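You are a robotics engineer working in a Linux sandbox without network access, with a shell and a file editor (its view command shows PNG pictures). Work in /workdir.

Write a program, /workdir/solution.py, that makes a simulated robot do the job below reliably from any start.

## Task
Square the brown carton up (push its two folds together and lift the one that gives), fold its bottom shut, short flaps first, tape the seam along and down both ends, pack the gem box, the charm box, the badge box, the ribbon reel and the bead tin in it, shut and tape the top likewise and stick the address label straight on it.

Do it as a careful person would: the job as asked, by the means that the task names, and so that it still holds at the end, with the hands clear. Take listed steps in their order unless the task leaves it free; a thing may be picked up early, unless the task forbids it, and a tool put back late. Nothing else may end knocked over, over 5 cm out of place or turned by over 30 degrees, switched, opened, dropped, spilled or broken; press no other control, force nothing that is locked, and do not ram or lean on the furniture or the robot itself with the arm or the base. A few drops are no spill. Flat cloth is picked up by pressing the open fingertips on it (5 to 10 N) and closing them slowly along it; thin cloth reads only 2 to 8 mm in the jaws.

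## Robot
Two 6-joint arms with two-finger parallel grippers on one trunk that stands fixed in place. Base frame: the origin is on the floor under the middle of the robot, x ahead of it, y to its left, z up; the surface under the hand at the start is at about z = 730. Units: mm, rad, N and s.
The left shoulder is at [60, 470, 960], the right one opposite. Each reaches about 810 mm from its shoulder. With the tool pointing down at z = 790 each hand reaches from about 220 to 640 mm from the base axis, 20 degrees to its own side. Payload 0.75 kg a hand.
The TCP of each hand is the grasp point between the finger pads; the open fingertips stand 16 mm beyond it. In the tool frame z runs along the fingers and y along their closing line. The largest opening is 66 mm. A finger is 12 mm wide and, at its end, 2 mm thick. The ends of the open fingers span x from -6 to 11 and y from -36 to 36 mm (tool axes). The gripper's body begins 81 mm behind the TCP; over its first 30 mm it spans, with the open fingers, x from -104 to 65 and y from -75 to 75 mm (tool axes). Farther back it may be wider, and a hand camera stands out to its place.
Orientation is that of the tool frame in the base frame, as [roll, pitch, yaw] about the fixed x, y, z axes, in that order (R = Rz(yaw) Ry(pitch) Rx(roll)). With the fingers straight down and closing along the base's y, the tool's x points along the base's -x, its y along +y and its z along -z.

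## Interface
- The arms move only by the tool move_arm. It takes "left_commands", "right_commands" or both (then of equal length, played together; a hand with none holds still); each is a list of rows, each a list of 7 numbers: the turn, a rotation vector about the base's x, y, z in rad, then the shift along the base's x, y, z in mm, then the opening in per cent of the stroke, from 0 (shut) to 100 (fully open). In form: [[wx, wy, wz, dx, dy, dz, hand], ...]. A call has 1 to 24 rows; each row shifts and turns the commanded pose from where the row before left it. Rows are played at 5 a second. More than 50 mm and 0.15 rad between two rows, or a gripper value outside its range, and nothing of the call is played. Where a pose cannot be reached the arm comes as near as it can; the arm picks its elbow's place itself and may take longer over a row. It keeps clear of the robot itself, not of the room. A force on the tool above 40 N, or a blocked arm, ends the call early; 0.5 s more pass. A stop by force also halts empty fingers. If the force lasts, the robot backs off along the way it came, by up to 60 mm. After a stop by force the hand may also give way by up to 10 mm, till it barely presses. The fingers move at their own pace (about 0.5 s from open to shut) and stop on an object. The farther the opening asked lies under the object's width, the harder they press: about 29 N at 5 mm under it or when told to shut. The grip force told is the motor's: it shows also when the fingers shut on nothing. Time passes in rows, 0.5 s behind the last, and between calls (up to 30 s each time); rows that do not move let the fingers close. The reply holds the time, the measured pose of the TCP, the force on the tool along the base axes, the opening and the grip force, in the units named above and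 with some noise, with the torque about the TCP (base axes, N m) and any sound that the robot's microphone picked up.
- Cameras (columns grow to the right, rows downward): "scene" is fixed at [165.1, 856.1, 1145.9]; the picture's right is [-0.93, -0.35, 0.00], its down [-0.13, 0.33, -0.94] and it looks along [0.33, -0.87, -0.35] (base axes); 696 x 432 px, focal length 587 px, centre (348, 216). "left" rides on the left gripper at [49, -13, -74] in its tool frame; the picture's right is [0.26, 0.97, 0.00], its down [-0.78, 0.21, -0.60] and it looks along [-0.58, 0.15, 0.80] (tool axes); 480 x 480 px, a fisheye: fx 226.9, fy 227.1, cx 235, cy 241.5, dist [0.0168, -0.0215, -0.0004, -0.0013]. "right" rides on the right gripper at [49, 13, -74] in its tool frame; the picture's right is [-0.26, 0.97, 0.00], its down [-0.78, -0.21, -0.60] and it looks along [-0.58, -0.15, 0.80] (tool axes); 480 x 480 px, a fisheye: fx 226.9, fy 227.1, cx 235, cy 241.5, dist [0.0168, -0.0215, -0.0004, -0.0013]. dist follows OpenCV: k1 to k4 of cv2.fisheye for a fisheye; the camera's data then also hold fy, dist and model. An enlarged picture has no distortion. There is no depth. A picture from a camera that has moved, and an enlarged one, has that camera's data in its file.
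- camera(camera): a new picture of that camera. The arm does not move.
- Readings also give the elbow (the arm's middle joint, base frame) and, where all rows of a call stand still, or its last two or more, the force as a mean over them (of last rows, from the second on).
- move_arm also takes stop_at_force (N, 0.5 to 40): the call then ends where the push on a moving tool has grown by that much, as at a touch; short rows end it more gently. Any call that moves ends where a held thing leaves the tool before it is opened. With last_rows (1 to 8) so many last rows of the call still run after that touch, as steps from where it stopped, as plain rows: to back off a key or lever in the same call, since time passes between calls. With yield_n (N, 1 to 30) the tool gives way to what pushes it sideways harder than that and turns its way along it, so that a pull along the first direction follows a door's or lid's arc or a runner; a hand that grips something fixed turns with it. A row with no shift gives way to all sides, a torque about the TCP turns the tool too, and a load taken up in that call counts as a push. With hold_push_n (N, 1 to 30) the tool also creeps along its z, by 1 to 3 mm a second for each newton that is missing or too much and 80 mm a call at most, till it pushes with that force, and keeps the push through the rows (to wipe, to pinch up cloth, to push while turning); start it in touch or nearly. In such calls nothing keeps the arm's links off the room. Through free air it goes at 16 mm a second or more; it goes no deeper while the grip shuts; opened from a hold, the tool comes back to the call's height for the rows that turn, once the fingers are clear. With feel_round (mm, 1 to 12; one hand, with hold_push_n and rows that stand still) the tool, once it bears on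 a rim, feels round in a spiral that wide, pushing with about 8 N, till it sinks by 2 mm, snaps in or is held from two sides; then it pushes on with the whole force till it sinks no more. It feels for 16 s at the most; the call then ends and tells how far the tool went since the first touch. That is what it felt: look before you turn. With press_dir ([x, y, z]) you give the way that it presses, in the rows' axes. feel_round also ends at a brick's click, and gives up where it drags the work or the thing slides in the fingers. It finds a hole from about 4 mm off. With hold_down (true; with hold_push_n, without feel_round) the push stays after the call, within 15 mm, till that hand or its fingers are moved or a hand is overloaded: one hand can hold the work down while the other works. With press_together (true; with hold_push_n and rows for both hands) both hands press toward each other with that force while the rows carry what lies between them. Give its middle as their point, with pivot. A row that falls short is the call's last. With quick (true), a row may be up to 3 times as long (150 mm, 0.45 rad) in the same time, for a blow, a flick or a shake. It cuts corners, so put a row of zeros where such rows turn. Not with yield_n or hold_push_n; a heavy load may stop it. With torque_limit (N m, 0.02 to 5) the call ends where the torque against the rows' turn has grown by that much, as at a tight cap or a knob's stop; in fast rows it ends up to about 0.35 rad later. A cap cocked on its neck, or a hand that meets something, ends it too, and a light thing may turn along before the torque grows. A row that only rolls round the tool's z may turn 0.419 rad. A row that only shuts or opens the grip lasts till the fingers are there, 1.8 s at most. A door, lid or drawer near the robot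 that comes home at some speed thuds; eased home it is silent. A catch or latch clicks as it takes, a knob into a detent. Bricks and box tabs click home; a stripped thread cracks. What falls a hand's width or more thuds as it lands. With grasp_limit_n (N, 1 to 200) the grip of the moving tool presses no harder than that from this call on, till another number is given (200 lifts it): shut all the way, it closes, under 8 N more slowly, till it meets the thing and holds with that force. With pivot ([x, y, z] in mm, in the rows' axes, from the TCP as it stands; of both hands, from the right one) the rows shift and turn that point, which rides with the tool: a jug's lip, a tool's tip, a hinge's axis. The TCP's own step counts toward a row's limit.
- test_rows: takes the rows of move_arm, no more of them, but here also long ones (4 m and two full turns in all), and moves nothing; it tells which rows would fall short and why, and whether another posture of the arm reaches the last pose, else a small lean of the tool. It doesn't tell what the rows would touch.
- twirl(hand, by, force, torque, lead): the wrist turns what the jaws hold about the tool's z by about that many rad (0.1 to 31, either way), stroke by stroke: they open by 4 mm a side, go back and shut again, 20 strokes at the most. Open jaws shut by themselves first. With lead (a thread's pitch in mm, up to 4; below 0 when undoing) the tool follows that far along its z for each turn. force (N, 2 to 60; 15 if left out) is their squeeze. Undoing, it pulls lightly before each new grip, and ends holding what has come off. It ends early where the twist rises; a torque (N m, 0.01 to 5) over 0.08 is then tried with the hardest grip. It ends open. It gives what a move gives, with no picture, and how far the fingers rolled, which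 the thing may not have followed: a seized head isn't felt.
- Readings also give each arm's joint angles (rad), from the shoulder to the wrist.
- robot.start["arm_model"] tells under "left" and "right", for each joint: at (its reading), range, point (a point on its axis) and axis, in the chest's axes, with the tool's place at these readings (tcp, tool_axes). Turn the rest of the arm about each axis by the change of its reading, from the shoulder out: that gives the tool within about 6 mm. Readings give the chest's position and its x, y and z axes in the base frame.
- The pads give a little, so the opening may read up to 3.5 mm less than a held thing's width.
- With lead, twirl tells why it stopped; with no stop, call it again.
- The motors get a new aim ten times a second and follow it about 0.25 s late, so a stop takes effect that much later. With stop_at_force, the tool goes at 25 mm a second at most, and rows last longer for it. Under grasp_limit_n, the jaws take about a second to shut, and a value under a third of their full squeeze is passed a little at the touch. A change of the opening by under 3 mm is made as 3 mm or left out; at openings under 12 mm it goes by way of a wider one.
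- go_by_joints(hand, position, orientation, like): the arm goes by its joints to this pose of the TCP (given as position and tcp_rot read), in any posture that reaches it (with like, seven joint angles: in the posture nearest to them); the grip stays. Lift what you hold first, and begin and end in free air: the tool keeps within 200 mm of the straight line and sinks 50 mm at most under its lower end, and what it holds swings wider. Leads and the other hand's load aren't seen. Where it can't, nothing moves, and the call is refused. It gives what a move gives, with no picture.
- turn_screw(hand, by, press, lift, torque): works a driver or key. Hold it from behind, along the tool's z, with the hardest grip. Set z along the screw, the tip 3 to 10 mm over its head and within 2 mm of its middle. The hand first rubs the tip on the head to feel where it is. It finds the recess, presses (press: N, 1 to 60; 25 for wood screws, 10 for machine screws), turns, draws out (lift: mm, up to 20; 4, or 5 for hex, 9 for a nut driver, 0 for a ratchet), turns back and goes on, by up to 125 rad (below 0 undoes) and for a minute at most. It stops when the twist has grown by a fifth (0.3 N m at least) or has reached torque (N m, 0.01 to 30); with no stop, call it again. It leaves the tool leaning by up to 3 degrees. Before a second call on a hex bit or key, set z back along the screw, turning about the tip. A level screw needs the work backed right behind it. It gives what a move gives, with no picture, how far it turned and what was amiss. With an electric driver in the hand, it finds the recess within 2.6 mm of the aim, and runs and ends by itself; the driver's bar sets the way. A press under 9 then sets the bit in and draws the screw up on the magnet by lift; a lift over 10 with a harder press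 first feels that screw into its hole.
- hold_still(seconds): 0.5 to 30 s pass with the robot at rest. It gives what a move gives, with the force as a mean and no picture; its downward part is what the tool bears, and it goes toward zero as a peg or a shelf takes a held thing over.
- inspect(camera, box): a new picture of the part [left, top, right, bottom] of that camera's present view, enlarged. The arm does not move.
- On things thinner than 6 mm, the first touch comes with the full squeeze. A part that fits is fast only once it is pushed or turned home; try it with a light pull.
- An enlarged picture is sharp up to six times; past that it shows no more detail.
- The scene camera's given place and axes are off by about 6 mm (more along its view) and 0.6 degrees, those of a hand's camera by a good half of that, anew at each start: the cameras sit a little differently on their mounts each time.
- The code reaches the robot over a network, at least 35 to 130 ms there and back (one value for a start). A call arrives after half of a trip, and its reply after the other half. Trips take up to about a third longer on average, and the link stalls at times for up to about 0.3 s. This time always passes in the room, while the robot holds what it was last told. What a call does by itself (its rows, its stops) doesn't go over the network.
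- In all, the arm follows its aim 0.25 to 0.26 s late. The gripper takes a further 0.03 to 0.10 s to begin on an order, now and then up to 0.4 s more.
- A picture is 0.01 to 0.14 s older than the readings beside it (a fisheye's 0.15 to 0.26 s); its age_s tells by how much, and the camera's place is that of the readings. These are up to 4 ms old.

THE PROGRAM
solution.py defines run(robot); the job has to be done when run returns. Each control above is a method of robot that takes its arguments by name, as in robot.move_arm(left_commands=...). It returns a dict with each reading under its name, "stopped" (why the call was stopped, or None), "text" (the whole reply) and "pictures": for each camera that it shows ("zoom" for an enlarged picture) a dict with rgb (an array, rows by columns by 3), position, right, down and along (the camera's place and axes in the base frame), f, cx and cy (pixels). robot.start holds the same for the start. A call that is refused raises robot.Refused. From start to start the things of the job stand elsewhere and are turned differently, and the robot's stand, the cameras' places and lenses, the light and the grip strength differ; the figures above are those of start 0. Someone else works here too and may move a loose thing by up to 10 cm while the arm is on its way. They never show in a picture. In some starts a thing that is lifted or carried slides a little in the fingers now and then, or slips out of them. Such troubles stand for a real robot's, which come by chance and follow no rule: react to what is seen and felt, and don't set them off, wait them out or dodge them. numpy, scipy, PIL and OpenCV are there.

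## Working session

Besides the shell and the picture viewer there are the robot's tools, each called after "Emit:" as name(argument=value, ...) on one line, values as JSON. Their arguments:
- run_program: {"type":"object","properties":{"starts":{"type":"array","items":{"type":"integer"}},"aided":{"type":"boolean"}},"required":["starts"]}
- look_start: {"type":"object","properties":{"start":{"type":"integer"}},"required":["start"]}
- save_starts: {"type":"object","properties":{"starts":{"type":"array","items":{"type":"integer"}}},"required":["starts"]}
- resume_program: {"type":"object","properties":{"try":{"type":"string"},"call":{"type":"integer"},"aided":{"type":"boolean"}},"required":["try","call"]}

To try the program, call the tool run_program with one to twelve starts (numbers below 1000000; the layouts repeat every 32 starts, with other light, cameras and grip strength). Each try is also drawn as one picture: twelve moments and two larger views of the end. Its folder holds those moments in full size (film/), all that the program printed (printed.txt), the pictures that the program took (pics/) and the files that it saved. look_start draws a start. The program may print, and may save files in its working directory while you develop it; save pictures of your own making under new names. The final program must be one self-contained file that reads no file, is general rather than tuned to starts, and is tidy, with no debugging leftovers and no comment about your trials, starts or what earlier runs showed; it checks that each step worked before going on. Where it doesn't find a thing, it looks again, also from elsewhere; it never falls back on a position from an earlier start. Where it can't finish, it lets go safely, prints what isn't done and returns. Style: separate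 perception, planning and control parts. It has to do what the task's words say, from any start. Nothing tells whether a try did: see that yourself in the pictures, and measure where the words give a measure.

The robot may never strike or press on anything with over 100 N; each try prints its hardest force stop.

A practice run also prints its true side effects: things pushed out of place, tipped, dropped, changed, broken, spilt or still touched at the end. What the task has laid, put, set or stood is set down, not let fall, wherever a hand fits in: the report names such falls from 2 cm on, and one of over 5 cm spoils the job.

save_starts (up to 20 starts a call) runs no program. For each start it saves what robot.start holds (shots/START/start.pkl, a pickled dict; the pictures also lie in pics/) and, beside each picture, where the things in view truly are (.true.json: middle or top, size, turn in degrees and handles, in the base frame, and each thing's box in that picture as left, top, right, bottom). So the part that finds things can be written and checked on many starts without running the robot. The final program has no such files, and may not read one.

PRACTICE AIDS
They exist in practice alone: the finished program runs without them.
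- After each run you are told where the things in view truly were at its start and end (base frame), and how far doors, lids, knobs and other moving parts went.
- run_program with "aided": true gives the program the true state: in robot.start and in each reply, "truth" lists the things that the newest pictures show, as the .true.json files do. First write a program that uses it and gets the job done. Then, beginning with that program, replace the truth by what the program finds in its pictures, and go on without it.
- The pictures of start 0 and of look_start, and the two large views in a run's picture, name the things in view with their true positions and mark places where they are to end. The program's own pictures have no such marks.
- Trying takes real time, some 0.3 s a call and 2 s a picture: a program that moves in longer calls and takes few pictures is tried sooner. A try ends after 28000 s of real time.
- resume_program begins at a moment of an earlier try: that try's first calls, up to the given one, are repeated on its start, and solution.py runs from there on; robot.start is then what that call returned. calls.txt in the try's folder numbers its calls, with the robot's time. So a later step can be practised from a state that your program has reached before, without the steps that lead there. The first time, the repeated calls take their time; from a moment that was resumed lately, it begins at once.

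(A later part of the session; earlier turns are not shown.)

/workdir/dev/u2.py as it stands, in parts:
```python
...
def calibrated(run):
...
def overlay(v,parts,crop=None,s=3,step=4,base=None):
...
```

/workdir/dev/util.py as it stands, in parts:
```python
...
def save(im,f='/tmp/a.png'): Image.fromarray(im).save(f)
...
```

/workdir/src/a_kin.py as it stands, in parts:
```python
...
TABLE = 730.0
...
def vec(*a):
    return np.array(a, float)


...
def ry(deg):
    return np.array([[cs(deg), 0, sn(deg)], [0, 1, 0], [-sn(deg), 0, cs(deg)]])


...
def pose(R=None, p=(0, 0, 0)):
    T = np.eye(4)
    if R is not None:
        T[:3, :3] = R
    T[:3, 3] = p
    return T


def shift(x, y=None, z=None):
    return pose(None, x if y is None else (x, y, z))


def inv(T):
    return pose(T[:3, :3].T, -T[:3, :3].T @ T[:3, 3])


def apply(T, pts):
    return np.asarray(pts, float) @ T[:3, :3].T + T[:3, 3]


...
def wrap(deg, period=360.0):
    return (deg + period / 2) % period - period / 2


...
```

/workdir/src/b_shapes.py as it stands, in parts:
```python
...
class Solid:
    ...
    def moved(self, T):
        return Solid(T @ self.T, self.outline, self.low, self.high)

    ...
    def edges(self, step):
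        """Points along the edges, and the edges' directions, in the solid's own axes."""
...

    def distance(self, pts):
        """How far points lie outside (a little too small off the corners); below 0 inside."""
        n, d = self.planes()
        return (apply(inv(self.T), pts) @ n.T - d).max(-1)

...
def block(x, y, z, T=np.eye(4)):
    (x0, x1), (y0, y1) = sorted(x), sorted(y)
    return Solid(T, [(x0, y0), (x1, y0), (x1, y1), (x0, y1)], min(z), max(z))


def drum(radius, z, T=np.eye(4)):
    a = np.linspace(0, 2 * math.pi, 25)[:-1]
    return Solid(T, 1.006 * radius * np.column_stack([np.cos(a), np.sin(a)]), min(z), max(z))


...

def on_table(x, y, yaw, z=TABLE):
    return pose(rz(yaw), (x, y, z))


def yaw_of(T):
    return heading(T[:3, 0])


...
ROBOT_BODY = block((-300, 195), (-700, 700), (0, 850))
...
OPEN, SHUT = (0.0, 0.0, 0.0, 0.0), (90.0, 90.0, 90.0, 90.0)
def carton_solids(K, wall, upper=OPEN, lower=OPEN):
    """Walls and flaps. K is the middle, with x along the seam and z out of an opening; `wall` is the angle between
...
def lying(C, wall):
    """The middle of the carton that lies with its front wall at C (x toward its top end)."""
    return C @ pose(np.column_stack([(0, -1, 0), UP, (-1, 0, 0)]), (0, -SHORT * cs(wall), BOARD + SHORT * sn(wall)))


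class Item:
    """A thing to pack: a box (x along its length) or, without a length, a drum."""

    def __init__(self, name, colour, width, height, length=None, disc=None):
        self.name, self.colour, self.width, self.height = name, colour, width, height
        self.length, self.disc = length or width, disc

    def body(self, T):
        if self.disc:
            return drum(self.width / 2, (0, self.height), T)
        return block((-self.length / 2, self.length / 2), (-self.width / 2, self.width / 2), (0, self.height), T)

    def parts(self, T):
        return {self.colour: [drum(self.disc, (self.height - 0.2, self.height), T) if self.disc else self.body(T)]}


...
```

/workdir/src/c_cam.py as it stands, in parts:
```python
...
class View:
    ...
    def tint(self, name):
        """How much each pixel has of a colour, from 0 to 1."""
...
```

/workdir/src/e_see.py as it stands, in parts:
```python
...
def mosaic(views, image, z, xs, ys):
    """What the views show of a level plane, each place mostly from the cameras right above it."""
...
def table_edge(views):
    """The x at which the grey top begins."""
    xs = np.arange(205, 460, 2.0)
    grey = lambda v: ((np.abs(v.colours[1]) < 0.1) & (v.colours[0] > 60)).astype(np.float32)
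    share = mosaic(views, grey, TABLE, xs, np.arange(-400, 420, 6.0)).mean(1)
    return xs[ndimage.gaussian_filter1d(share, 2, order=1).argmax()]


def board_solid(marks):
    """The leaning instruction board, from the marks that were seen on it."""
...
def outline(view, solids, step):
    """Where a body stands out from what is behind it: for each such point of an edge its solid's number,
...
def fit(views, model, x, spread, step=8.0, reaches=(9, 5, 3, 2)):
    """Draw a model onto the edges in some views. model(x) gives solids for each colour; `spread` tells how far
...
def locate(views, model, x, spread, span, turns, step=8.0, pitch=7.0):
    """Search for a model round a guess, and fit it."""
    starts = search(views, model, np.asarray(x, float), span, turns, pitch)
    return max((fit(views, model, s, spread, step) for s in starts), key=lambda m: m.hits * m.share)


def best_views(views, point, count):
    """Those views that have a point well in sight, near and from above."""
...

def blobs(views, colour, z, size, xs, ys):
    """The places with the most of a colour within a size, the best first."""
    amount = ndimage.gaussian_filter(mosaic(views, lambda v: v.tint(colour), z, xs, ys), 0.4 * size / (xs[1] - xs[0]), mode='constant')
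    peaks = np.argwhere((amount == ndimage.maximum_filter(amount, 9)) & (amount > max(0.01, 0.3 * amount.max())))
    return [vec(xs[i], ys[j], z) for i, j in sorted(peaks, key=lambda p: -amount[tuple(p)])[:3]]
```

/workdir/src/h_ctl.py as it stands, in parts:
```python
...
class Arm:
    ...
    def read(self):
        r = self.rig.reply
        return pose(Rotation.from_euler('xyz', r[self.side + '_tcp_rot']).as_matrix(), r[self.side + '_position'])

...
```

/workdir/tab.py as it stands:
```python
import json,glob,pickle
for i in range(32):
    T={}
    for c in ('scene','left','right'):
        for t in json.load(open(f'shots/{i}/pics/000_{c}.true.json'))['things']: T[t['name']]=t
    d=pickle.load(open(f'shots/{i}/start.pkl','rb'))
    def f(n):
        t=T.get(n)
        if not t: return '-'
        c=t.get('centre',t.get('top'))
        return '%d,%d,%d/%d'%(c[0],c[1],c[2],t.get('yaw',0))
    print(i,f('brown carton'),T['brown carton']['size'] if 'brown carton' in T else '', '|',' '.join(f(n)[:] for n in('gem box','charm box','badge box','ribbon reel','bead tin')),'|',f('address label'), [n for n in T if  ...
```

```bash
cd /workdir/dev; for f in e15 e18 e19 gun0 e20 e25 e26 flip0 e36 e37 e38; do echo "------ $f"; cat $f.py; done; grep -n "def _carton" -A8 log.py; grep -n "def tipat" -A4 kin.py
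```

```text
------ e15
def run(robot):
    g=_start(robot); _load(g,'038_start1','stood'); g.slip['right']=vec(0,6,5.7)
    S=pose(rz(146),(434,-57.5,730))
    def F(side,b,r=55,out=0,up=0):
        s=SIDE[side]; R=frame((0,-sn(20),-cs(20)),(1,0,0)) if s<0 else frame((-sn(15),sn(15),-cs(20)),(-1,0,0))
        return S@tipat(R,(s*(112+out-r*sn(b)+3.5*cs(b)),-20 if s<0 else 15,163+up+r*cs(b)+3.5*sn(b)),(1.5,0,16))
    both=lambda *a,**k:[F(s,*a,**k) for s in SIDE]
    path=lambda bs,**k:[[F(s,b,**k) for b in bs] for s in SIDE]
    g.move(shift(0,0,10)@g.goal('left'),grip={'left':0})
    for s in SIDE: g.fly(s,F(s,0,out=25,up=70),then=[F(s,0,out=25),F(s,90),F(s,130)])
    g.move(*both(0,out=25),grip={'left':0,'right':0}); _fl(g,'pre')
    last=0
    for b in (20,50,90,125):
        g.move(*path(np.linspace(last,b,6)),step=8,push={s:S[:3,:3]@vec(-SIDE[s]*cs(b),0,-sn(b))*4 for s in SIDE}); last=b; _st(g,'b%d'%b); _fl(g,'  at'); _zoom(g,(434,-57,900),130)
    g.robot.hold_still(seconds=3)
    g.move(*path(np.linspace(125,30,8)),step=15); _fl(g,'rest'); g.robot.hold_still(seconds=5); _fl(g,'rest'); _zoom(g,(434,-57,900),130)
    _keep(g,'short')
------ e18
def run(robot):
    g=_start(robot); _load(g,'042_start1','short'); g.slip['right']=vec(0,6,5.7)
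    S=pose(rz(143),(425,-61.5,730))
    up=lambda z: g.move(*[shift(0,0,z)@g.goal(s) for s in SIDE])
    up(50)
    for w in (26,21,17):
        if w:
            g.move(*[shortpose(S,s,15,90) for s in SIDE],grip={'left':100,'right':100})
            g.move(*[shortpose(S,s,15,-30) for s in SIDE],step=15,push={s:(0,0,-2) for s in SIDE}); _fl(g,'down')
            g.move(*[shortpose(S,s,w/2-2,-30) for s in SIDE],grip={s:w/0.66 for s in SIDE},step=4,push={s:(0,0,-2) for s in SIDE}); g.hand(left=w/0.66,right=w/0.66); _fl(g,'pinch %d'%w); _st(g,'  ')
            g.move(*[shortpose(S,s,15,-30) for s in SIDE],grip={'left':100,'right':100},step=4)
            g.move(*[shortpose(S,s,15,100) for s in SIDE]); S=_mid(_fl(g,'   rest'))
        g.move(*[longpose(S,s,0,out=25,up=70) for s in SIDE],grip={'left':0,'right':100})
        g.move(*[longpose(S,s,0,out=15) for s in SIDE])
        g.move(*[[longpose(S,s,b) for b in (0,15,30,45)] for s in SIDE],step=8,push={s:S[:3,:3]@vec(0,SIDE[s]*0.9,-0.4)*5 for s in SIDE}); _st(g,'long'); T=_fl(g,'  long'); _zoom(g,(434,-57,880),150)
        if T['brown carton back bottom flap']['now']>32: break
        g.move(*[longpose(S,s,0,out=15) for s in SIDE],step=15); g.move(*[longpose(S,s,0,out=25,up=70) for s in SIDE]); S=_mid(_fl(g,'   rest'))
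    else: return
    _keep(g,'half',S)
    g.move(*[[longpose(S,s,b) for b in (60,75,90)] for s in SIDE],step=8,push={s:(0,0,-5) for s in SIDE}); _st(g,'shut'); _fl(g,'  long')
    H=lambda z: S@tipat(RL,(55,0,170.5+z),(1.5,0,16))
    g.move(longpose(S,'left',90,up=10),push={'left':(0,0,-3)}); g.move(H(10),grip={'left':75},push={'left':(0,0,-3)},step=5); g.move(H(-1),push={'left':(0,0,-10)},step=5); _st(g,'hold'); _fl(g,'  at')
    g.move(right=S@shift(0,40,100)@inv(S)@g.goal('right')); _st(g,'hold','left'); S=_mid(_fl(g,'  at')); _zoom(g,(434,-57,880),150)
    _keep(g,'long',S)
------ e19
def run(robot):
    g=_start(robot); g.slip['right']=vec(0,6,5.7)
    S=_mid(_fl(g,'start')); W=lambda *f: S[:3,:3]@vec(*f)
    for s in SIDE: g.sync(s)
    A=lambda y,z,x=80: S@tipat(RL,(x,y,167+z),(1.5,0,16))
    RR=frame((0,-sn(35),-cs(35)),(1,0,0))
    def N(b,r=60,out=0,up=0): return S@tipat(RR,(45,76.5+out-r*sn(b)+3.5*cs(b),167+up+r*cs(b)+3.5*sn(b)),(1.5,0,16))
    g.move(A(-65,90,150),N(0,out=25,up=60),grip={'left':68,'right':100})
    g.move(A(-65,10),N(0,out=15)); g.move(A(-56,1),N(0)); _st(g,'set'); _fl(g,'  at'); last=0
    for b in (20,45,70,90):
        f=6
        g.move([A(-56,1)]*4,[N(a,r=np.interp(a,(0,90),(62,50))) for a in np.linspace(last,b,5)[1:]],step=8,push={'right':W(0,-cs(b)*f,-sn(b)*f),'left':W(0,cs(b)*f,0)}); last=b; _st(g,'b%d'%b); _fl(g,'  at')
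    g.move(right=N(90,r=50,up=-1),push={'right':(0,0,-14)}); _st(g,'pin','right'); _zoom(g,(434,-57,880),150)
    def F(b,r=55,out=0,up=0): return S@tipat(RL,(45,-(76.5+out-r*sn(b)+3.5*cs(b)),167+up+r*cs(b)+3.5*sn(b)),(1.5,0,16))
    g.move(A(-65,50,150)); g.move([A(-110,55,150),F(0,out=25)],grip={'left':0}); _fl(g,'  at'); last=0
    for b in (20,45,70,90):
        g.move([F(a) for a in np.linspace(last,b,5)[1:]],[N(90,r=50,up=-1)]*4,step=8,push={'left':W(0,cs(b)*5,-sn(b)*5),'right':W(0,-cs(b)*3,-14)}); last=b; _st(g,'b%d'%b); _fl(g,'  at')
    _zoom(g,(434,-57,880),150)
    H=lambda z: S@tipat(RL,(55,0,170.5+z),(1.5,0,16))
    g.move(right=S@shift(-70,0,0)@inv(S)@N(90,r=50,up=3),push={'right':(0,0,-4)},step=10)
    g.move(F(90,up=10),push={'left':(0,0,-3)}); g.move(H(10),grip={'left':75},push={'left':(0,0,-3)},step=5); g.move(H(-1),push={'left':(0,0,-10)},step=5); _st(g,'hold'); _fl(g,'  at')
    g.move(right=S@shift(0,40,100)@inv(S)@g.goal('right')); _st(g,'hold','left'); S=_mid(_fl(g,'  at')); _zoom(g,(434,-57,880),150)
    _keep(g,'long',S)
------ gun0

def gunpose(S,s,z,th):
    a=vec(-sn(th),0,-cs(th)); b=vec(-cs(th),0,sn(th)); R=np.column_stack([a,b,np.cross(a,b)])
    return S@pose(R,(s,0,z))@shift(-141.5,50.5,0)
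TAKE=pose(frame((sn(40),0,-cs(40)),(0,-1,0)),(-48,-17.5,-7))
HOLD=pose(frame((sn(50),0,-cs(50)),(0,-1,0)),(-48,-17.5,-9))
def _gun(g,cam='scene'):
    T=_truth(g,cam,show=False); t=T.get('red tape gun'); G=g.at('right')@inv(HOLD)
    print('   gun',t and (np.array(t['centre'])-G[:3,3],np.array(t['handles'][0])-apply(G,(-93.7,-17.8,0)),t['tilt']),'| carton',T.get('brown carton',{}).get('centre'),T.get('brown carton',{}).get('yaw'),[n for n in T if 'tape' in n and 'gun' not in n])
    return T
def takegun(g,G):
    g.fly('right',shift(-20,0,100)@G@TAKE,then=[G@TAKE,shift(0,0,150)@G@TAKE])
    g.move(right=[G@shift(-15,0,50)@TAKE,G@shift(-15,0,4)@TAKE,G@TAKE],grip={'right':70},step=15); g.settle('right')
    g.hand(right=0)
    g.move(right=shift(0,0,200)@G@TAKE,step=15,push={'right':(0,0,5)})
------ e20
def run(robot):
    g=_start(robot); g.slip['right']=vec(0,6,5.7)
    g.grip['left']=75; g.adopt('left',(0,0,-10)); g.synced.add('left'); g.sync('right')
    G=pose(rz(2),(499,-281,759))
    T=_fl(g,'start'); S=pose(rz(143),(435,-74,900.5))
    takegun(g,G); _gun(g); _keep(g,'gun',S)
    P=lambda s,z,th: gunpose(S,s,z,th)@HOLD
    g.move(right=shift(0,-60,60)@g.goal('right'))
    for A in (P(-200,60,0),P(-160,-45,0)):
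        print(best_posture('right',[A],g.aim['right']))
    g.fly('right',P(-190,40,0),then=[P(-126,-50,0),P(-126,12,0),P(0,12,30),P(126,12,55),P(126,-50,55)])
    _gun(g); _zoom(g,apply(S,(-130,0,30)),150)
    g.move(right=P(-150,-45,0),step=15); g.settle('right'); _gun(g);  _zoom(g,apply(S,(-130,0,0)),100)
    g.robot.inspect(camera='right',box=[80,80,400,400])
    _keep(g,'ready',S)
------ e25
def run(robot):
    g=_start(robot); S=_load(g,'046_start1','ready'); g.slip['right']=vec(-2,6,4.5)
    W=lambda *f: S[:3,:3]@vec(*f)
    P=lambda s,z,th: gunpose(S,s,z,th)@HOLD
    def z(tag,s=-100):
        _txt(g); print(tag,'roller',apply(inv(S)@g.at('right')@inv(HOLD),(141.5,-50.5,0)))
    g.move(left=g.goal('left'),push={'left':(0,0,-15)})
    g.move(right=P(-140,-56,0),step=5)
    g.move(right=P(-124,-52,0),step=5,push={'right':W(6.5,0,0)}); z('wall')
    for h in range(-47,0,5):
        g.move(right=P(-124,h,0),step=5,push={'right':W(6.5,0,3)}); z('h%d'%h)
    _gun(g)
    g.move(right=[P(-113.5-12*cs(a),12*sn(a),a/9) for a in (15,30,45,60,75,90)],step=4,push={'right':W(0,0,-4)}); z('edge')
    for s in (-100,-90,-80,-70,-60,-50):
        g.move(right=P(s,12,15),step=5,push={'right':W(0,0,-4)}); z('s%d'%s)
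    g.move(left=g.goal('left')); g.move(left=shift(0,0,30)@g.goal('left'),step=10); g.move(left=shift(0,150,30)@g.goal('left')); _gun(g)
    g.move(right=P(60,12,30),step=6,push={'right':W(0,0,-4)}); z('60')
    for s in (70,80,90,100):
        g.move(right=P(s,12,35),step=5,push={'right':W(0,0,-4)}); z('s%d'%s)
    _gun(g)
    H=lambda z: tipat(frame((0,-sn(45),-cs(45)),(-1,0,0)),apply(S,(-10,-50,z)),(-4,0,16))
    g.move(left=[shift(0,40,0)@H(50),H(20)],grip={'left':0}); g.move(left=H(-1),push={'left':(0,0,-15)},step=5); _st(g,'hold','left'); _gun(g); _zoom(g,apply(S,(50,0,0)),160)
    _keep(g,'end',S)
    g.move(right=[P(111.75+12*sn(a),12*cs(a),35+a/4.5) for a in (0,15,30,45,60,75,90)],step=4,push={'right':W(-6,0,2)}); z('edge')
    for h in range(-5,-56,-5):
        g.move(right=P(123.75,h,55),step=5,push={'right':W(-6,0,3)}); z('h%d'%h)
    _gun(g); _zoom(g,apply(S,(100,0,0)),130)
    g.move(right=[P(135,-50,50),P(150,-20,45),P(150,70,30)],step=10,push={'right':W(0,0,3)}); z('cut'); _gun(g); _zoom(g,apply(S,(100,0,0)),130)
    g.move(left=g.goal('left')); g.move(left=shift(0,0,30)@g.goal('left'),step=10); g.move(left=shift(-50,250,0)@g.goal('left')); _zoom(g,apply(S,(50,0,-20)),130)
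    _keep(g,'taped',S)
------ e26
def run(robot):
    g=_start(robot); S=_load(g,'051_start1','end')
    W=lambda *f: S[:3,:3]@vec(*f)
    P=lambda s,z,th: gunpose(S,s,z,th)@HOLD
    def z(tag,s=-100):
        _txt(g); print(tag,'roller',apply(inv(S)@g.at('right')@inv(HOLD),(141.5,-50.5,0)))
    g.move(right=[P(112,12,42),P(122,10,48),P(128,2,52),P(128,-10,55)],step=4,push={'right':W(0,0,2)}); z('edge')
    g.move(right=P(123.75,-12,55),step=2,push={'right':W(-5.5,0,3)}); z('press'); _gun(g)
    for h in range(-17,-56,-5):
        g.move(right=P(123.75,h,55),step=5,push={'right':W(-5.5,0,3)}); z('h%d'%h)
    _gun(g)
    g.move(right=P(135,-50,50),step=5,push={'right':W(0,0,3)})
    g.move(right=[P(150,-20,45),P(150,70,30)],step=10,push={'right':W(0,0,3)}); z('cut'); _gun(g)
    g.move(left=g.goal('left')); g.move(left=shift(0,0,30)@g.goal('left'),step=10); g.move(left=shift(-50,250,0)@g.goal('left'))
    g.move(right=shift(60,-200,0)@g.goal('right'))
    G=pose(rz(2),(499,-281,759))
    g.fly('right',shift(0,0,200)@G@TAKE); g.move(right=shift(0,0,2)@G@TAKE,step=15); g.hand(right=70); g.move(right=shift(-20,0,100)@G@TAKE); _gun(g)
    g.fly('right',pose(frame((0.1,1,-0.6),(1,0,0)),(590,-250,900))); g.robot.inspect(camera='right',box=[60,100,260,300])
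    g.fly('left',pose(frame((0.6,-0.8,-1.2),(1,0.7,0)),(290,130,900))); g.robot.inspect(camera='left',box=[100,60,380,340]); _zoom(g,apply(S,(50,0,-20)),130)
    _keep(g,'taped',S)
------ flip0

def vee(s,sg,tau,h,out=0,phi=35,roll=1):
    """hand on a vertical edge; carton frame: origin on the table under its middle, x along the seam to the left"""
    k=SIDE[s]; d=-k*vec(cs(phi),sg*sn(phi),0)
    M=k*vec(113.5-33*sn(phi),sg*(78.25-33*cs(phi)),0)+vec(0,0,h)-out*d
    x=UP*roll; R=np.column_stack([x,np.cross(d,x),d]); c=7 if tau*roll>0 else -4
    T=tipat(R,M,(1.5,0,16))
    return T@shift(c,0,16)@pose(ry(-tau*roll))@shift(-c,0,-16)
AX=28.4
def flip_path(c0,psi0,c1,psi1,sg,turn,h0=98,n=13,clear=18):
    """carton poses; psi is the heading of the clamp's axis"""
    F=pose(rz(sg*AX),(0,0,h0)); corners=np.array([(x,y,z) for x in (-114,114) for y in (-79,79) for z in (0,170.5)])
    out=[]
    for t in np.linspace(0,1,n):
        K=pose(rz(psi0+(psi1-psi0)*t)@rx(180*turn*t),(*(np.array(c0)*(1-t)+np.array(c1)*t),0))@inv(F)
        K[2,3]+=730-apply(K,corners)[:,2].min(); out.append(K)
    return out
------ e36
def run(robot):
    g=_start(robot); _load(g,'054_start1','touch')
    B0=pose(rz(143),(433,-70,851))
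    g.move(*[B0@clampgrip(s,30,y=25,z=0) for s in SIDE]); g.move(*[B0@clampgrip(s,30,y=25,z=170) for s in SIDE])
    N=13; ts=np.linspace(0,1,N); P=flip_path((433,-70),114.6,(440,0),95,-1,1,n=N); F=pose(rz(-AX),(0,0,98))
    H=lambda s,K,t,out=0,up=0: shift(0,0,up)@K@vee(s,-1,35*cs(180*t),98,out)
    def z(tag,K,pic=False):
        T=_truth(g,show=False); c=T['brown carton']
        print(tag,g.robot.n,c['centre'],c['yaw'],c['tilt'],'want',apply(K,(0,76.5,121)),_wall(T),*[g.at(s)[:3,3]-g.goal(s)[:3,3] for s in SIDE],*[g.force(s) for s in SIDE])
        if pic: _zoom(g,(435,-40,880),200)
    for s in SIDE: g.fly(s,H(s,P[0],0,45,130),then=[H(s,K,t) for K,t in zip(P,ts)])
    g.move(*[H(s,P[0],0,45) for s in SIDE],grip={'left':100,'right':100}); g.move(*[H(s,P[0],0,10) for s in SIDE]); g.move(*[H(s,P[0],0) for s in SIDE],step=5); z('touch',P[0])
    push=lambda K,f=8: {s:-SIDE[s]*f*(K@F)[:3,0] for s in SIDE}
    g.move(*[[H(s,P[0],0)]*3 for s in SIDE],push=push(P[0])); z('clamp',P[0],True); _keep(g,'clamp')
    g.move(*[H(s,P[0],0,up=20) for s in SIDE],push=push(P[0]),step=5); z('up',shift(0,0,20)@P[0])
    for i in range(1,N,3):
        g.move(*[[H(s,P[k],ts[k],up=20) for k in range(i,i+3)] for s in SIDE],push=push(P[i+2]),step=15,turn=0.08); z('turn',shift(0,0,20)@P[i+2],True)
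    g.move(*[H(s,P[-1],1,up=-2) for s in SIDE],push=push(P[-1]),step=5); z('down',P[-1])
    g.move(*[[H(s,P[-1],1,up=-2)]*3 for s in SIDE]); g.move(*[H(s,P[-1],1,45,10) for s in SIDE],step=10); g.move(*[H(s,P[-1],1,60,150) for s in SIDE]); z('free',P[-1],True)
    _keep(g,'flipped')
------ e37
def run(robot):
    g=_start(robot); S=_load(g,'064_start1','mid')
    L=pose(rz(0),(515,-440,805))
    def z(tag,pic=True,cam='scene'):
        T=_truth(g,show=False); t=T.get('address label'); _txt(g)
        print(tag,g.robot.n,t and {k:v for k,v in t.items() if k in('centre','yaw','tilt','size','foot_top_z')},apply(g.at('right'),(0,0,16)),g.force('right'),g.width('right'))
        if pic: _zoom(g,apply(g.at('right'),(0,0,30)),90)
    g.move(shift(-60,200,40)@g.goal('left'))
    G=lambda x,t=20,h=0: L@tipat(frame((cs(t),0,-sn(t)),(0,0,1)),(x,0,h),(1.5,0,16))
    g.move(right=shift(-30,-100,60)@g.goal('right'))
    g.fly('right',G(-110,30,80),then=[G(-40)])
    g.move(right=G(-75),grip={'right':45}); g.settle('right'); z('near'); g.robot.camera(camera='right'); g.robot.inspect(camera='right',box=[130,100,370,340])
    g.move(right=G(-40),step=8); g.settle('right'); z('around')
    g.hand(right=0); z('shut'); _keep(g,'pinched')
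    for d in (10,30,60,100):
        g.move(right=G(-40-d,20,d*0.2),step=5); z('pull %d'%d)
    g.move(right=G(-140,20,100),step=10); z('up'); g.robot.inspect(camera='right',box=[130,100,370,340]); _keep(g,'held')
------ e38
def run(robot):
    g=_start(robot); _load(g,'067_start1','pinched'); S=pose(rz(103),(439,-16,899))
    L=pose(rz(0),(515,-440,805))
    def z(tag,pic=True,cam='scene'):
        T=_truth(g,show=False); t=T.get('address label'); _txt(g)
        print(tag,g.robot.n,t and (apply(inv(S),t['centre']),t['yaw'],t['tilt'],t['foot_top_z']),apply(inv(S)@g.at('right'),(0,0,16)),g.force('right'),g.width('right'),T.get('brown carton',{}).get('centre'))
        if pic: _zoom(g,apply(g.at('right'),(0,0,40)),90)
    G=lambda x,t=20,h=0: L@tipat(frame((cs(t),0,-sn(t)),(0,0,1)),(x,0,h),(1.5,0,16))
    g.move(right=G(-45,20,30),step=5); z('lift'); g.move(right=G(-45,30,150),step=15); z('up')
    P=lambda x,h,t=30: S@tipat(frame((cs(t),0,-sn(t)),(0,0,1)),(x,35,h),(1.5,0,16))
    g.move(right=[tipat(rz(60)@G(0,30)[:3,:3],(440,-250,1000),(1.5,0,16)),P(-40,100)]); z('over'); _keep(g,'over')
    for h in (60,40,20,8):
        g.move(right=P(-40,h),step=5); z('h%d'%h)
    H=lambda x,h: tipat(own('left'),apply(S,(x,35,h)),(-4,0,16))
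    g.fly('left',H(35,60)); g.move(H(35,0),grip={'left':0},step=8); g.move(H(35,-1),push={'left':(0,0,-6)}); z('press')
    g.hand(right=40); z('open'); g.move(right=P(-70,12),step=4); z('out'); g.move(right=P(-100,80)); z('away')
    g.move(H(-45,-1),push={'left':(0,0,-5)},step=8); z('wipe'); g.move(H(-45,0)); g.move(H(-45,60)); z('done')
62:def _carton(T):
63-    """carton frame: x=v (forward), y=-u (left), origin front wall centre on the table"""
64-    c=T['brown carton']; return pose(rz(c['yaw']+90),(*c['centre'][:2],730))
65-def _K(T):
66-    """body frame of the tube from the truth of its walls: x toward the top end, y left, z from the front wall to the back wall"""
67-    c=lambda n: np.array(T['brown carton'+n]['centre']) if 'brown carton'+n in T else None
68-    ax=None
69-    for n,sg in (('left wall',-1),('back wall',-1),('right wall',-1)):
70-        if 'brown carton '+n in T: ax=sg*np.array(T['brown carton '+n]['axis'])
```

View /workdir/start0/pics/000_scene.png

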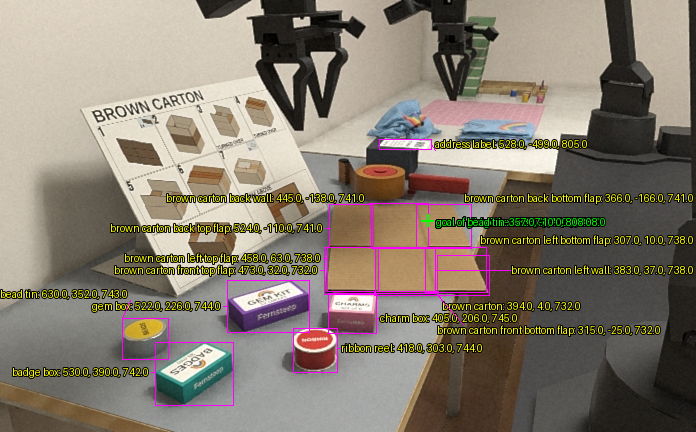

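```bash
cd /workdir; python3 tab.py | cut -c1-220; cat dev/util.py; cat start0/pics/000_scene.true.json 2>/dev/null | head -c 1500; ls shots/0 shots/0/pics
```

```text
0 394,4,732/-70 [220.0, 91.0, 4.0] | 522,226,744/-125 405,206,745/-165 530,390,742/77 418,303,744/28 630,352,743/-41 | 528,-499,805/-85 []
1 460,80,732/-90 [220.0, 91.0, 4.0] | 380,421,744/-55 486,463,745/130 359,238,742/-20 455,284,744/162 622,427,743/68 | 515,-440,805/-90 []
2 437,45,732/-86 [220.0, 91.0, 4.0] | 398,228,744/-85 423,451,745/91 495,272,742/-82 557,412,744/-83 686,324,743/-31 | 604,-438,805/-82 []
3 384,59,732/-96 [220.0, 91.0, 4.0] | 659,331,744/94 564,140,745/-97 390,361,742/51 526,383,744/-166 419,257,743/-93 | 586,-508,805/-66 []
4 427,111,732/-94 [220.0, 91.0, 4.0] | 463,371,744/110 310,347,745/-115 704,374,742/48 297,439,744/98 558,297,743/119 | 407,-413,805/-87 ['red tape gun']
5 -  | 390,335,744/-2 377,521,745/-125 522,406,742/-9 552,277,744/14 694,366,743/143 | 515,-390,805/-90 ['red tape gun']
6 410,80,732/-90 [220.0, 91.0, 4.0] | 299,367,744/-98 442,356,745/-160 472,459,742/-96 456,235,744/127 530,365,743/-54 | 465,-440,805/-90 []
7 415,16,732/-104 [220.0, 91.0, 4.0] | 396,229,744/-23 651,185,745/30 578,360,742/158 338,322,744/28 498,259,743/176 | 564,-560,805/-68 []
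8 -  | 417,300,744/-100 321,249,745/93 635,272,742/77 516,250,744/134 650,412,743/116 | 438,-436,805/-117 ['red tape gun']
9 352,102,732/-85 [220.0, 91.0, 4.0] | 604,423,744/-27 321,440,745/-134 311,325,742/103 488,322,744/100 476,444,743/-26 | 414,-429,805/-99 []
10 441,167,732/-91 [220.0, 91.0, 4.0] | 373,451,744/99 493,550,745/-12 592,493,742/-174 337,330,744/-76 476,433,743/-14 | 505,-348,805/-72 []
11 495,28,732/-93 [220.0, 91.0, 4.0] | 385,216,744/175 494,231,745/77 403,356,742/177 588,197,744/-126 618,304,743/-9 | 571,-505,805/-79 ['red tape gun']
12 385,105,732/-90 [220.0, 91.0, 4.0] | 451,353,744/0 318,367,745/-172 319,457,742/173 573,270,744/-140 436,457,743/-86 | 563,-411,805/-61 []
13 446,95,732/-92 [220.0, 91.0, 4.0] | 553,309,744/-119 381,313,745/71 408,404,742/171 428,500,744/73 657,392,743/45 | 516,-407,805/-90 []
14 410,80,732/-90 [220.0, 91.0, 4.0] | 322,265,744/-103 431,222,745/1 518,441,742/-107 587,164,744/-3 635,334,743/-147 | 465,-440,805/-90 []
15 410,-20,732/-90 [220.0, 91.0, 4.0] | 331,149,744/173 296,335,745/89 385,370,742/-43 521,327,744/79 437,219,743/-29 | 465,-540,805/-90 []
16 438,46,732/-83 [220.0, 91.0, 4.0] | 333,238,744/-107 577,395,745/-19 404,422,742/88 479,414,744/102 479,310,743/-2 | 484,-441,805/-78 []
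17 459,4,732/-82 [220.0, 91.0, 4.0] | 506,368,744/-128 377,311,745/-159 649,259,742/90 470,170,744/-107 568,231,743/-24 | 417,-503,805/-86 []
18 421,69,732/-77 [220.0, 91.0, 4.0] | 365,424,744/169 556,332,745/84 474,367,742/111 699,321,744/105 456,263,743/158 | 509,-444,805/-82 []
19 410,130,732/-90 [220.0, 91.0, 4.0] | 363,338,744/-138 323,523,745/122 532,503,742/-162 432,445,744/43 580,166,743/-35 | 465,-390,805/-90 []
20 497,153,732/-90 [220.0, 91.0, 4.0] | 492,360,744/-69 395,320,745/142 442,476,742/62 616,470,744/37 610,353,743/-42 | 619,-338,805/-115 []
21 363,108,732/-56 [220.0, 91.0, 4.0] | 374,385,744/98 282,503,745/77 478,476,742/102 - 614,390,743/-147 | 393,-419,805/-85 ['red tape gun']
22 -  | 326,370,744/60 336,481,745/-43 578,489,742/143 434,458,744/-143 612,350,743/10 | 502,-389,805/-100 []
23 410,-8,732/-104 [220.0, 91.0, 4.0] | 379,187,744/27 323,292,745/110 432,325,742/57 575,300,744/42 538,213,743/84 | 395,-534,805/-87 []
24 380,114,732/-91 [220.0, 91.0, 4.0] | 428,314,744/135 441,425,745/28 549,430,742/-106 330,478,744/-72 677,406,743/133 | 569,-393,805/-100 []
25 424,10,732/-85 [220.0, 91.0, 4.0] | 569,353,744/35 316,201,745/-57 390,303,742/-89 453,217,744/178 328,406,743/77 | 459,-507,805/-65 []
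26 -  | 371,394,744/31 478,531,745/27 501,394,742/-144 292,517,744/-20 581,527,743/2 | 548,-354,805/-65 ['red tape gun']
27 399,41,732/-90 [220.0, 91.0, 4.0] | 393,254,744/60 499,218,745/-150 527,338,742/-1 592,258,744/-39 494,422,743/-53 | 536,-490,805/-107 []
28 347,50,732/-81 [220.0, 91.0, 4.0] | 384,289,744/117 286,401,745/0 546,426,742/150 395,440,744/81 533,136,743/61 | 488,-439,805/-89 []
29 464,43,732/-84 [220.0, 91.0, 4.0] | 414,327,744/179 351,424,745/-157 332,242,742/9 558,435,744/151 460,454,743/-151 | 398,-436,805/-88 []
30 404,58,732/-70 [220.0, 91.0, 4.0] | 375,344,744/82 391,237,745/78 487,395,742/-45 492,257,744/134 604,422,743/-43 | 406,-463,805/-89 []
31 411,148,732/-82 [220.0, 91.0, 4.0] | 482,330,744/-179 322,341,745/3 573,229,742/62 480,472,744/145 320,473,743/180 | 471,-403,805/-68 []
import json,glob,pickle,os,sys
exec(open('/workdir/dev/kin.py').read()); exec(open('/workdir/dev/cam.py').read())
from PIL import Image
def loadpic(f):
    f=f[:-4] if f.endswith('.png') else f
    d=json.load(open(f+'.json')); d['rgb']=np.array(Image.open(f+'.png').convert('RGB')); return d
def truth(i):
    T={}
    for c in ('scene','left','right'):
        for t in json.load(open(f'/workdir/shots/{i}/pics/000_{c}.true.json'))['things']: T[t['name']]=t
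    return T
def save(im,f='/tmp/a.png'): Image.fromarray(im).save(f)
def grid(ims,cols):
    h=max(m.shape[0] for m in ims); w=max(m.shape[1] for m in ims)
    W=np.zeros((h*((len(ims)+cols-1)//cols),w*cols,3),np.uint8)
    for i,m in enumerate(ims):
        if m.ndim==2: m=np.dstack([m]*3)
        W[(i//cols)*h:(i//cols)*h+m.shape[0],(i%cols)*w:(i%cols)*w+m.shape[1]]=m
    return W
def poly(im,v,pts,col=(0,255,0),closed=True,s=1):
    pts=np.asarray(pts,float)
    if closed: pts=np.vstack([pts,pts[:1]])
    q=np.vstack([np.linspace(a,b,12) for a,b in zip(pts[:-1],pts[1:])])
    px=(v.project(q)+0.5)*s-0.5
    cv2.polylines(im,[np.round(px*16).astype(np.int32)],False,col,1,cv2.LINE_AA,4)
def readlog(d):
    L=[]
    with open(f'/workdir/runs/{d}/log.pkl','rb') as f:
        while True:
            try: L.append(pickle.load(f))
            except EOFError: break
    return L
def rpose(r,s): return pose(Rotation.from_euler('xyz',r[s+'_tcp_rot']).as_matrix(),r[s+'_position'])
def rq(r,s): return np.delete(r[s+'_joint angles'],2)
def torques(s,r):
    T,pts,ax=chain(s,rq(r,s)); F=np.array(r[s+'_force']); M=np.array(r[s+'_torque'])
    return np.array([a@(np.cross((T[:3,3]-p)/1000,F)+M) for p,a in zip(pts,ax)])
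np.set_printoptions(precision=3,suppress=True,linewidth=200)
def picfiles(d):
    """call number -> picture file"""
    fs=sorted(f for f in glob.glob(f'/workdir/runs/{d}/pics/*.png') if not os.path.basename(f).startswith('000_'))
    fs.sort(key=lambda f:int(os.path.basename(f).split('_')[0]))
    ns=[n for n,name,kw,r in readlog(d) if name in('camera','inspect')]
    return dict(zip(ns,fs[-len(ns):] if len(fs)>len(ns) else fs))
def ortho(v,z,xr,yr,s=2.0,gridstep=20):
    xs=np.arange(xr[1],xr[0],-1/s); ys=np.arange(yr[1],yr[0],-1/s)
    X,Y=np.meshgrid(xs,ys,indexing='ij'); P=np.dstack([X,Y,np.full_like(X,z)])
    px=v.project(P).astype(np.float32); im=cv2.remap(v.rgb,px[...,0],px[...,1],cv2.INTER_CUBIC)
    if gridstep:
        for x in np.arange(math.ceil(xr[0]/gridstep)*gridstep,xr[1],gridstep):
            r=int((xr[1]-x)*s); im[r:r+1,::4]=(0,255,0); cv2.putText(im,str(int(x)),(2,r-2),0,0.35,(255,255,0),1)
        for y in np.arange(math.ceil(yr[0]/gridstep)*gridstep,yr[1],gridstep):
            c=int((yr[1]-y)*s); im[::4,c:c+1]=(0,255,0); cv2.putText(im,str(int(y)),(c+2,10),0,0.35,(255,255,0),1)
    return im
shots/0:
pics
start.pkl

shots/0/pics:
000_left.json
000_left.png
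000_left.true.json
000_right.json
000_right.png
000_right.true.json
000_scene.json
000_scene.png
000_scene.true.json
```

```bash
cd /workdir/src && git init -q .. 2>/dev/null; mv f_route.py g_route.py; mv h_ctl.py k_ctl.py
python3 - <<'EOF'
import re
s=open('b_shapes.py').read()
s=s[:s.index('class Item:')]
s=s.replace('''    def distance(self, pts):''','''    def points(self, step=20.0):
        """The corners, and points along the edges."""
        corners = [(x, y, z) for x, y in self.outline for z in (self.low, self.high)]
        return apply(self.T, np.vstack([corners, self.edges(step)[0]]))

    def distance(self, pts):''')
s=s.replace('''def on_table(x, y, yaw, z=TABLE):''','''def points_of(solids):
    return np.vstack([s.points() for s in solids])


def bounds(solids, T):
    pts = apply(inv(T), points_of(solids))
    return block(*zip(pts.min(0), pts.max(0)), T)


def on_table(x, y, yaw, z=TABLE):''')
s+='''class Thing:
    """Something that is known by its outline. Its first four figures x are its place, its yaw and the table's height;
    `parts` gives its solids by colour for any such figures."""
    x = None
    spread, turns = (10, 10, 10, 3), np.arange(-45, 46, 7.5)
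    hub, size, share = vec(0, 0, 0), 100, 0.45

    @property
    def T(self):
        return on_table(*self.x[:4])

    @property
    def centre(self):
        return apply(self.T, self.hub)

    def guess(self, point):
        """Figures that put the middle of its colour at a point."""
        return vec(*(point - self.hub)[:2], 0, point[2] - self.hub[2])

    def put(self, T):
        self.x = np.r_[T[:2, 3], yaw_of(T), self.x[3:]]


class Item(Thing):
    """A thing to pack: a box (x along its length) or a drum with a coloured disc on top."""
    share = 0.55

    def __init__(self, name, colour, width, height, length=None, disc=None):
        self.name, self.colour, self.width, self.height = name, colour, width, height
        self.length, self.disc = length or width, disc
        self.hub, self.size = vec(0, 0, height), width
        self.turns = [0.0] if disc else np.arange(0, 180, 15.0)

    def body(self, T):
        if self.disc:
            return drum(self.width / 2, (0, self.height), T)
        return block((-self.length / 2, self.length / 2), (-self.width / 2, self.width / 2), (0, self.height), T)

    def parts_at(self, T):
        return {self.colour: [drum(self.disc, (self.height - 0.2, self.height), T) if self.disc else self.body(T)]}

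    def parts(self, x):
        return self.parts_at(on_table(*x))

    def solids(self):
        return [self.body(self.T)]


class Gun(Thing):
    """The tape gun. Its axes lie in its middle, with x toward its head and z along the axis of its roll."""
    name, colour, hub, share = 'tape gun', 'orange', vec(35.5, 7.5, 53), 0.35
    MIDDLE, ROLL, ROLLER = shift(0, 0, 29), shift(35.5, 7.5, 0), vec(141.5, -50.5, 0)
    BODY = [drum(56, (-29, 29), ROLL), block((-154, 0), (-29, -6), (-15, 15)), block((70, 154), (-63, -5), (-29, 29))]

    def parts_at(self, G):
        return {'orange': [drum(55, (-24, 24), G @ self.ROLL)], 'red': [block((-153, -23), (-28, -7), (-14, 14), G)]}

    def parts(self, x):
        return self.parts_at(on_table(*x) @ self.MIDDLE)

    def solids(self):
        return [s.moved(self.T @ self.MIDDLE) for s in self.BODY]


class Label(Thing):
    """The address label on its feeder, with x along its length."""
    name, colour, hub, size = 'address label', 'white', vec(0, 0, 75), 90
    HALF = vec(57, 38)

    def parts_at(self, L):
        return {'white': [block(*np.outer(self.HALF, (-1, 1)), (-0.2, 0), L)]}

    def parts(self, x):
        return self.parts_at(on_table(*x) @ shift(self.hub))

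    def solids(self):
        return [block((-33, 86), (-60, 60), (0, 75), self.T)]


class Carton(Thing):
    """Its further figures are the angle between its walls and the bends of the four flaps that are to be shut next.
    While it lies, its place is that of its front wall; when it stands, `rise` is the height of its middle."""
    name, colour, size = 'carton', 'brown', 240
    rise, lower = None, OPEN

    @property
    def wall(self):
        return 2.0 if self.x is None else self.x[4]

    @property
    def hub(self):
        return self.middle(vec(0, 0, 0, 0, self.wall))[:3, 3]

    @property
    def spread(self):
        return (20, 20, 10, 3, *((0.3,) * 5 if self.wall < 5 else (6,) * 5))

    @property
    def K(self):
        return self.middle(self.x)

    def guess(self, point):
        x = super().guess(point)
        return np.r_[x, self.wall, OPEN] if self.x is None else np.r_[x[:2], self.x[2:]]

    def middle(self, x):
        C = on_table(*x[:4])
        return C @ shift(0, 0, self.rise) if self.rise else lying(C, x[4])

    def parts(self, x):
        return {'brown': carton_solids(self.middle(x), x[4], x[5:], self.lower)}

    def solids(self):
        return [bounds(self.parts(self.x)['brown'], self.K)]


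class World:
    """What is known of the table and the things on it."""

    def __init__(self):
        self.carton, self.gun, self.label = Carton(), Gun(), Label()
        self.items = [Item('gem box', 'purple', 50, 28, length=100), Item('charm box', 'pink', 50, 30, length=60),
                      Item('badge box', 'teal', 45, 25, length=75), Item('ribbon reel', 'red', 52, 28, disc=21),
                      Item('bead tin', 'yellow', 54, 26, disc=22.5)]
        self.loose = [self.carton, self.gun, self.label, *self.items]
        self.table, self.edge = TABLE + 80, 200.0
        self.board = block((0, 400), (-500, 500), (-100, 500), pose(ry(27), (600, 0, TABLE)))

    @property
    def top(self):
        return block((self.edge, 1200), (-900, 900), (0, self.table))

    def solids(self, *without):
        """All that stands on or by the table, but for some things."""
        things = [t for t in self.loose if t.x is not None and t not in without]
        return [ROBOT_BODY, self.board] + [s for t in things for s in t.solids()]
'''
open('b_shapes.py','w').write(s)

s=open('e_see.py').read()
s+='''

def sighted(thing, views, world, anywhere=True):
    """Find a thing in some views, first where it was last seen; tells whether it is there."""
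    step = 2 + thing.size / 25
    good = lambda m: m.share >= thing.share and m.hits >= 20
    found = [] if thing.x is None else [fit(views[-4:], thing.parts, thing.x, thing.spread, step)]
    if anywhere and not any(map(good, found)):
        xs, ys = np.arange(world.edge - 20, world.edge + 520, 5), np.arange(-700, 700, 5.0)
        for point in blobs(views, thing.colour, world.table + thing.hub[2], thing.size, xs, ys, world.board):
            found.append(locate(best_views(views, point, 4), thing.parts, thing.guess(point), thing.spread,
                                20 + thing.size / 5, thing.turns, step, 4 + thing.size / 40))
    best = max(filter(good, found), key=lambda m: m.hits * m.share, default=None)
    if best:
        thing.x, thing.match = best.x, best
    return best is not None
'''
s=s.replace('''def blobs(views, colour, z, size, xs, ys):
    """The places with the most of a colour within a size, the best first."""
    amount = ndimage.gaussian_filter(mosaic(views, lambda v: v.tint(colour), z, xs, ys), 0.4 * size / (xs[1] - xs[0]), mode='constant')
''','''def blobs(views, colour, z, size, xs, ys, board):
    """The places off the board with the most of a colour within a size, the best first."""
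    amount = mosaic(views, lambda v: v.tint(colour) ** (4 if colour == 'white' else 1), z, xs, ys)
    amount *= board.distance(np.stack(np.meshgrid(xs, ys, [TABLE], indexing='ij'), -1)[:, :, 0]) > 0
    amount = ndimage.gaussian_filter(amount, 0.4 * size / (xs[1] - xs[0]), mode='constant')
''')
open('e_see.py','w').write(s)
EOF
cd ../dev; cat > d5.py <<'EOF'
exec(open('u2.py').read())
ims=[]
NAMES={'carton':'brown carton','tape gun':'red tape gun'}
for run in sys.argv[1:]:
    V,T,c=calibrated(run); t0=time.time(); w=World(); w.table=TABLE; w.edge=table_edge(V); w.board=board_solid(T['marks']); print(run,w.edge)
    for t in w.loose:
        ok=sighted(t,V,w); tr=T[NAMES.get(t.name,t.name)]
        if not ok: print('  MISSING',t.name); continue
        m=t.match; print('  %-14s'%t.name,m.x[:2]-tr['centre'][:2],'%.1f'%wrap(m.x[2]-tr['yaw'],90),m.x[3:5]-([730,0] if len(m.x)>4 else 730),m.hits,'%.2f'%m.share,'%.1fs'%(time.time()-t0))
        if t in (w.gun,w.label): ims.append(overlay(best_views(V,t.centre-(40,0,0),1)[0],t.parts(t.x),400,s=2,step=5))
save(tile(ims,4))
EOF
python3 d5.py 069_start3 069_start10 069_start15 069_start20
```

```text
069_start3 241.0
  carton         [ 1.78 -0.08] 0.6 [-2.96  2.12] 226 0.97 1.4s
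  tape gun       [4.89 2.41] 0.1 [-1.47] 268 0.49 1.8s
  address label  [4.03 1.05] -0.2 [-2.2] 437 0.85 2.2s
  gem box        [0.31 2.52] 0.8 [-2.24] 319 0.87 2.6s
  charm box      [1.19 2.43] 0.2 [-0.91] 230 0.90 2.7s
  badge box      [-0.17  1.37] 0.2 [0.28] 253 0.88 3.0s
  ribbon reel    [0.37 1.79] -16.2 [-1.38] 384 1.00 3.2s
  bead tin       [0.87 0.97] 0.8 [-1.16] 339 0.88 3.5s
069_start10 249.0
  carton         [8.74 0.94] -0.6 [-3.73  2.23] 348 0.97 1.6s
  tape gun       [11.1   1.79] 0.3 [-1.7] 277 0.58 1.9s
  address label  [8.58 1.11] 0.0 [-2.4] 492 0.98 2.3s
  gem box        [9.46 3.08] 0.0 [-2.62] 199 0.72 2.5s
  charm box      [9.41 2.58] 1.0 [-2.49] 181 0.69 2.7s
  badge box      [8.61 3.34] 0.4 [-4.01] 317 0.96 3.1s
  ribbon reel    [9.55 1.05] -10.7 [-3.78] 293 0.92 3.3s
  bead tin       [9.92 2.7 ] 11.5 [-3.85] 289 0.77 3.6s
069_start15 249.0
  carton         [8.27 1.4 ] -0.1 [-0.09  2.  ] 316 0.90 1.4s
  tape gun       [9.22 1.96] 0.1 [-3.04] 190 0.48 1.7s
  MISSING address label
  gem box        [8.29 1.1 ] -0.3 [2.9] 322 0.95 2.3s
  charm box      [8.77 1.73] -0.7 [3.28] 237 0.93 2.6s
  badge box      [9.51 1.26] -1.1 [2.75] 232 0.81 2.7s
  ribbon reel    [8.93 0.55] 8.0 [-0.81] 384 1.00 3.0s
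  bead tin       [8.95 1.02] 31.7 [-1.19] 315 0.82 3.3s
069_start20 349.0
  carton         [6.58 2.46] -0.3 [1.27 2.05] 341 0.94 1.7s
  tape gun       [8.89 4.31] 0.7 [4.53] 251 0.48 2.1s
  address label  [8.46 2.11] 0.0 [6.12] 537 0.96 2.6s
  gem box        [6.33 3.26] 0.1 [3.24] 320 0.91 2.8s
  MISSING charm box
  badge box      [4.84 2.56] 0.2 [4.69] 233 0.80 3.6s
  ribbon reel    [4.84 3.6 ] -36.9 [3.13] 354 0.96 3.8s
  bead tin       [5.75 2.64] 41.4 [3.76] 347 0.98 4.1s
```

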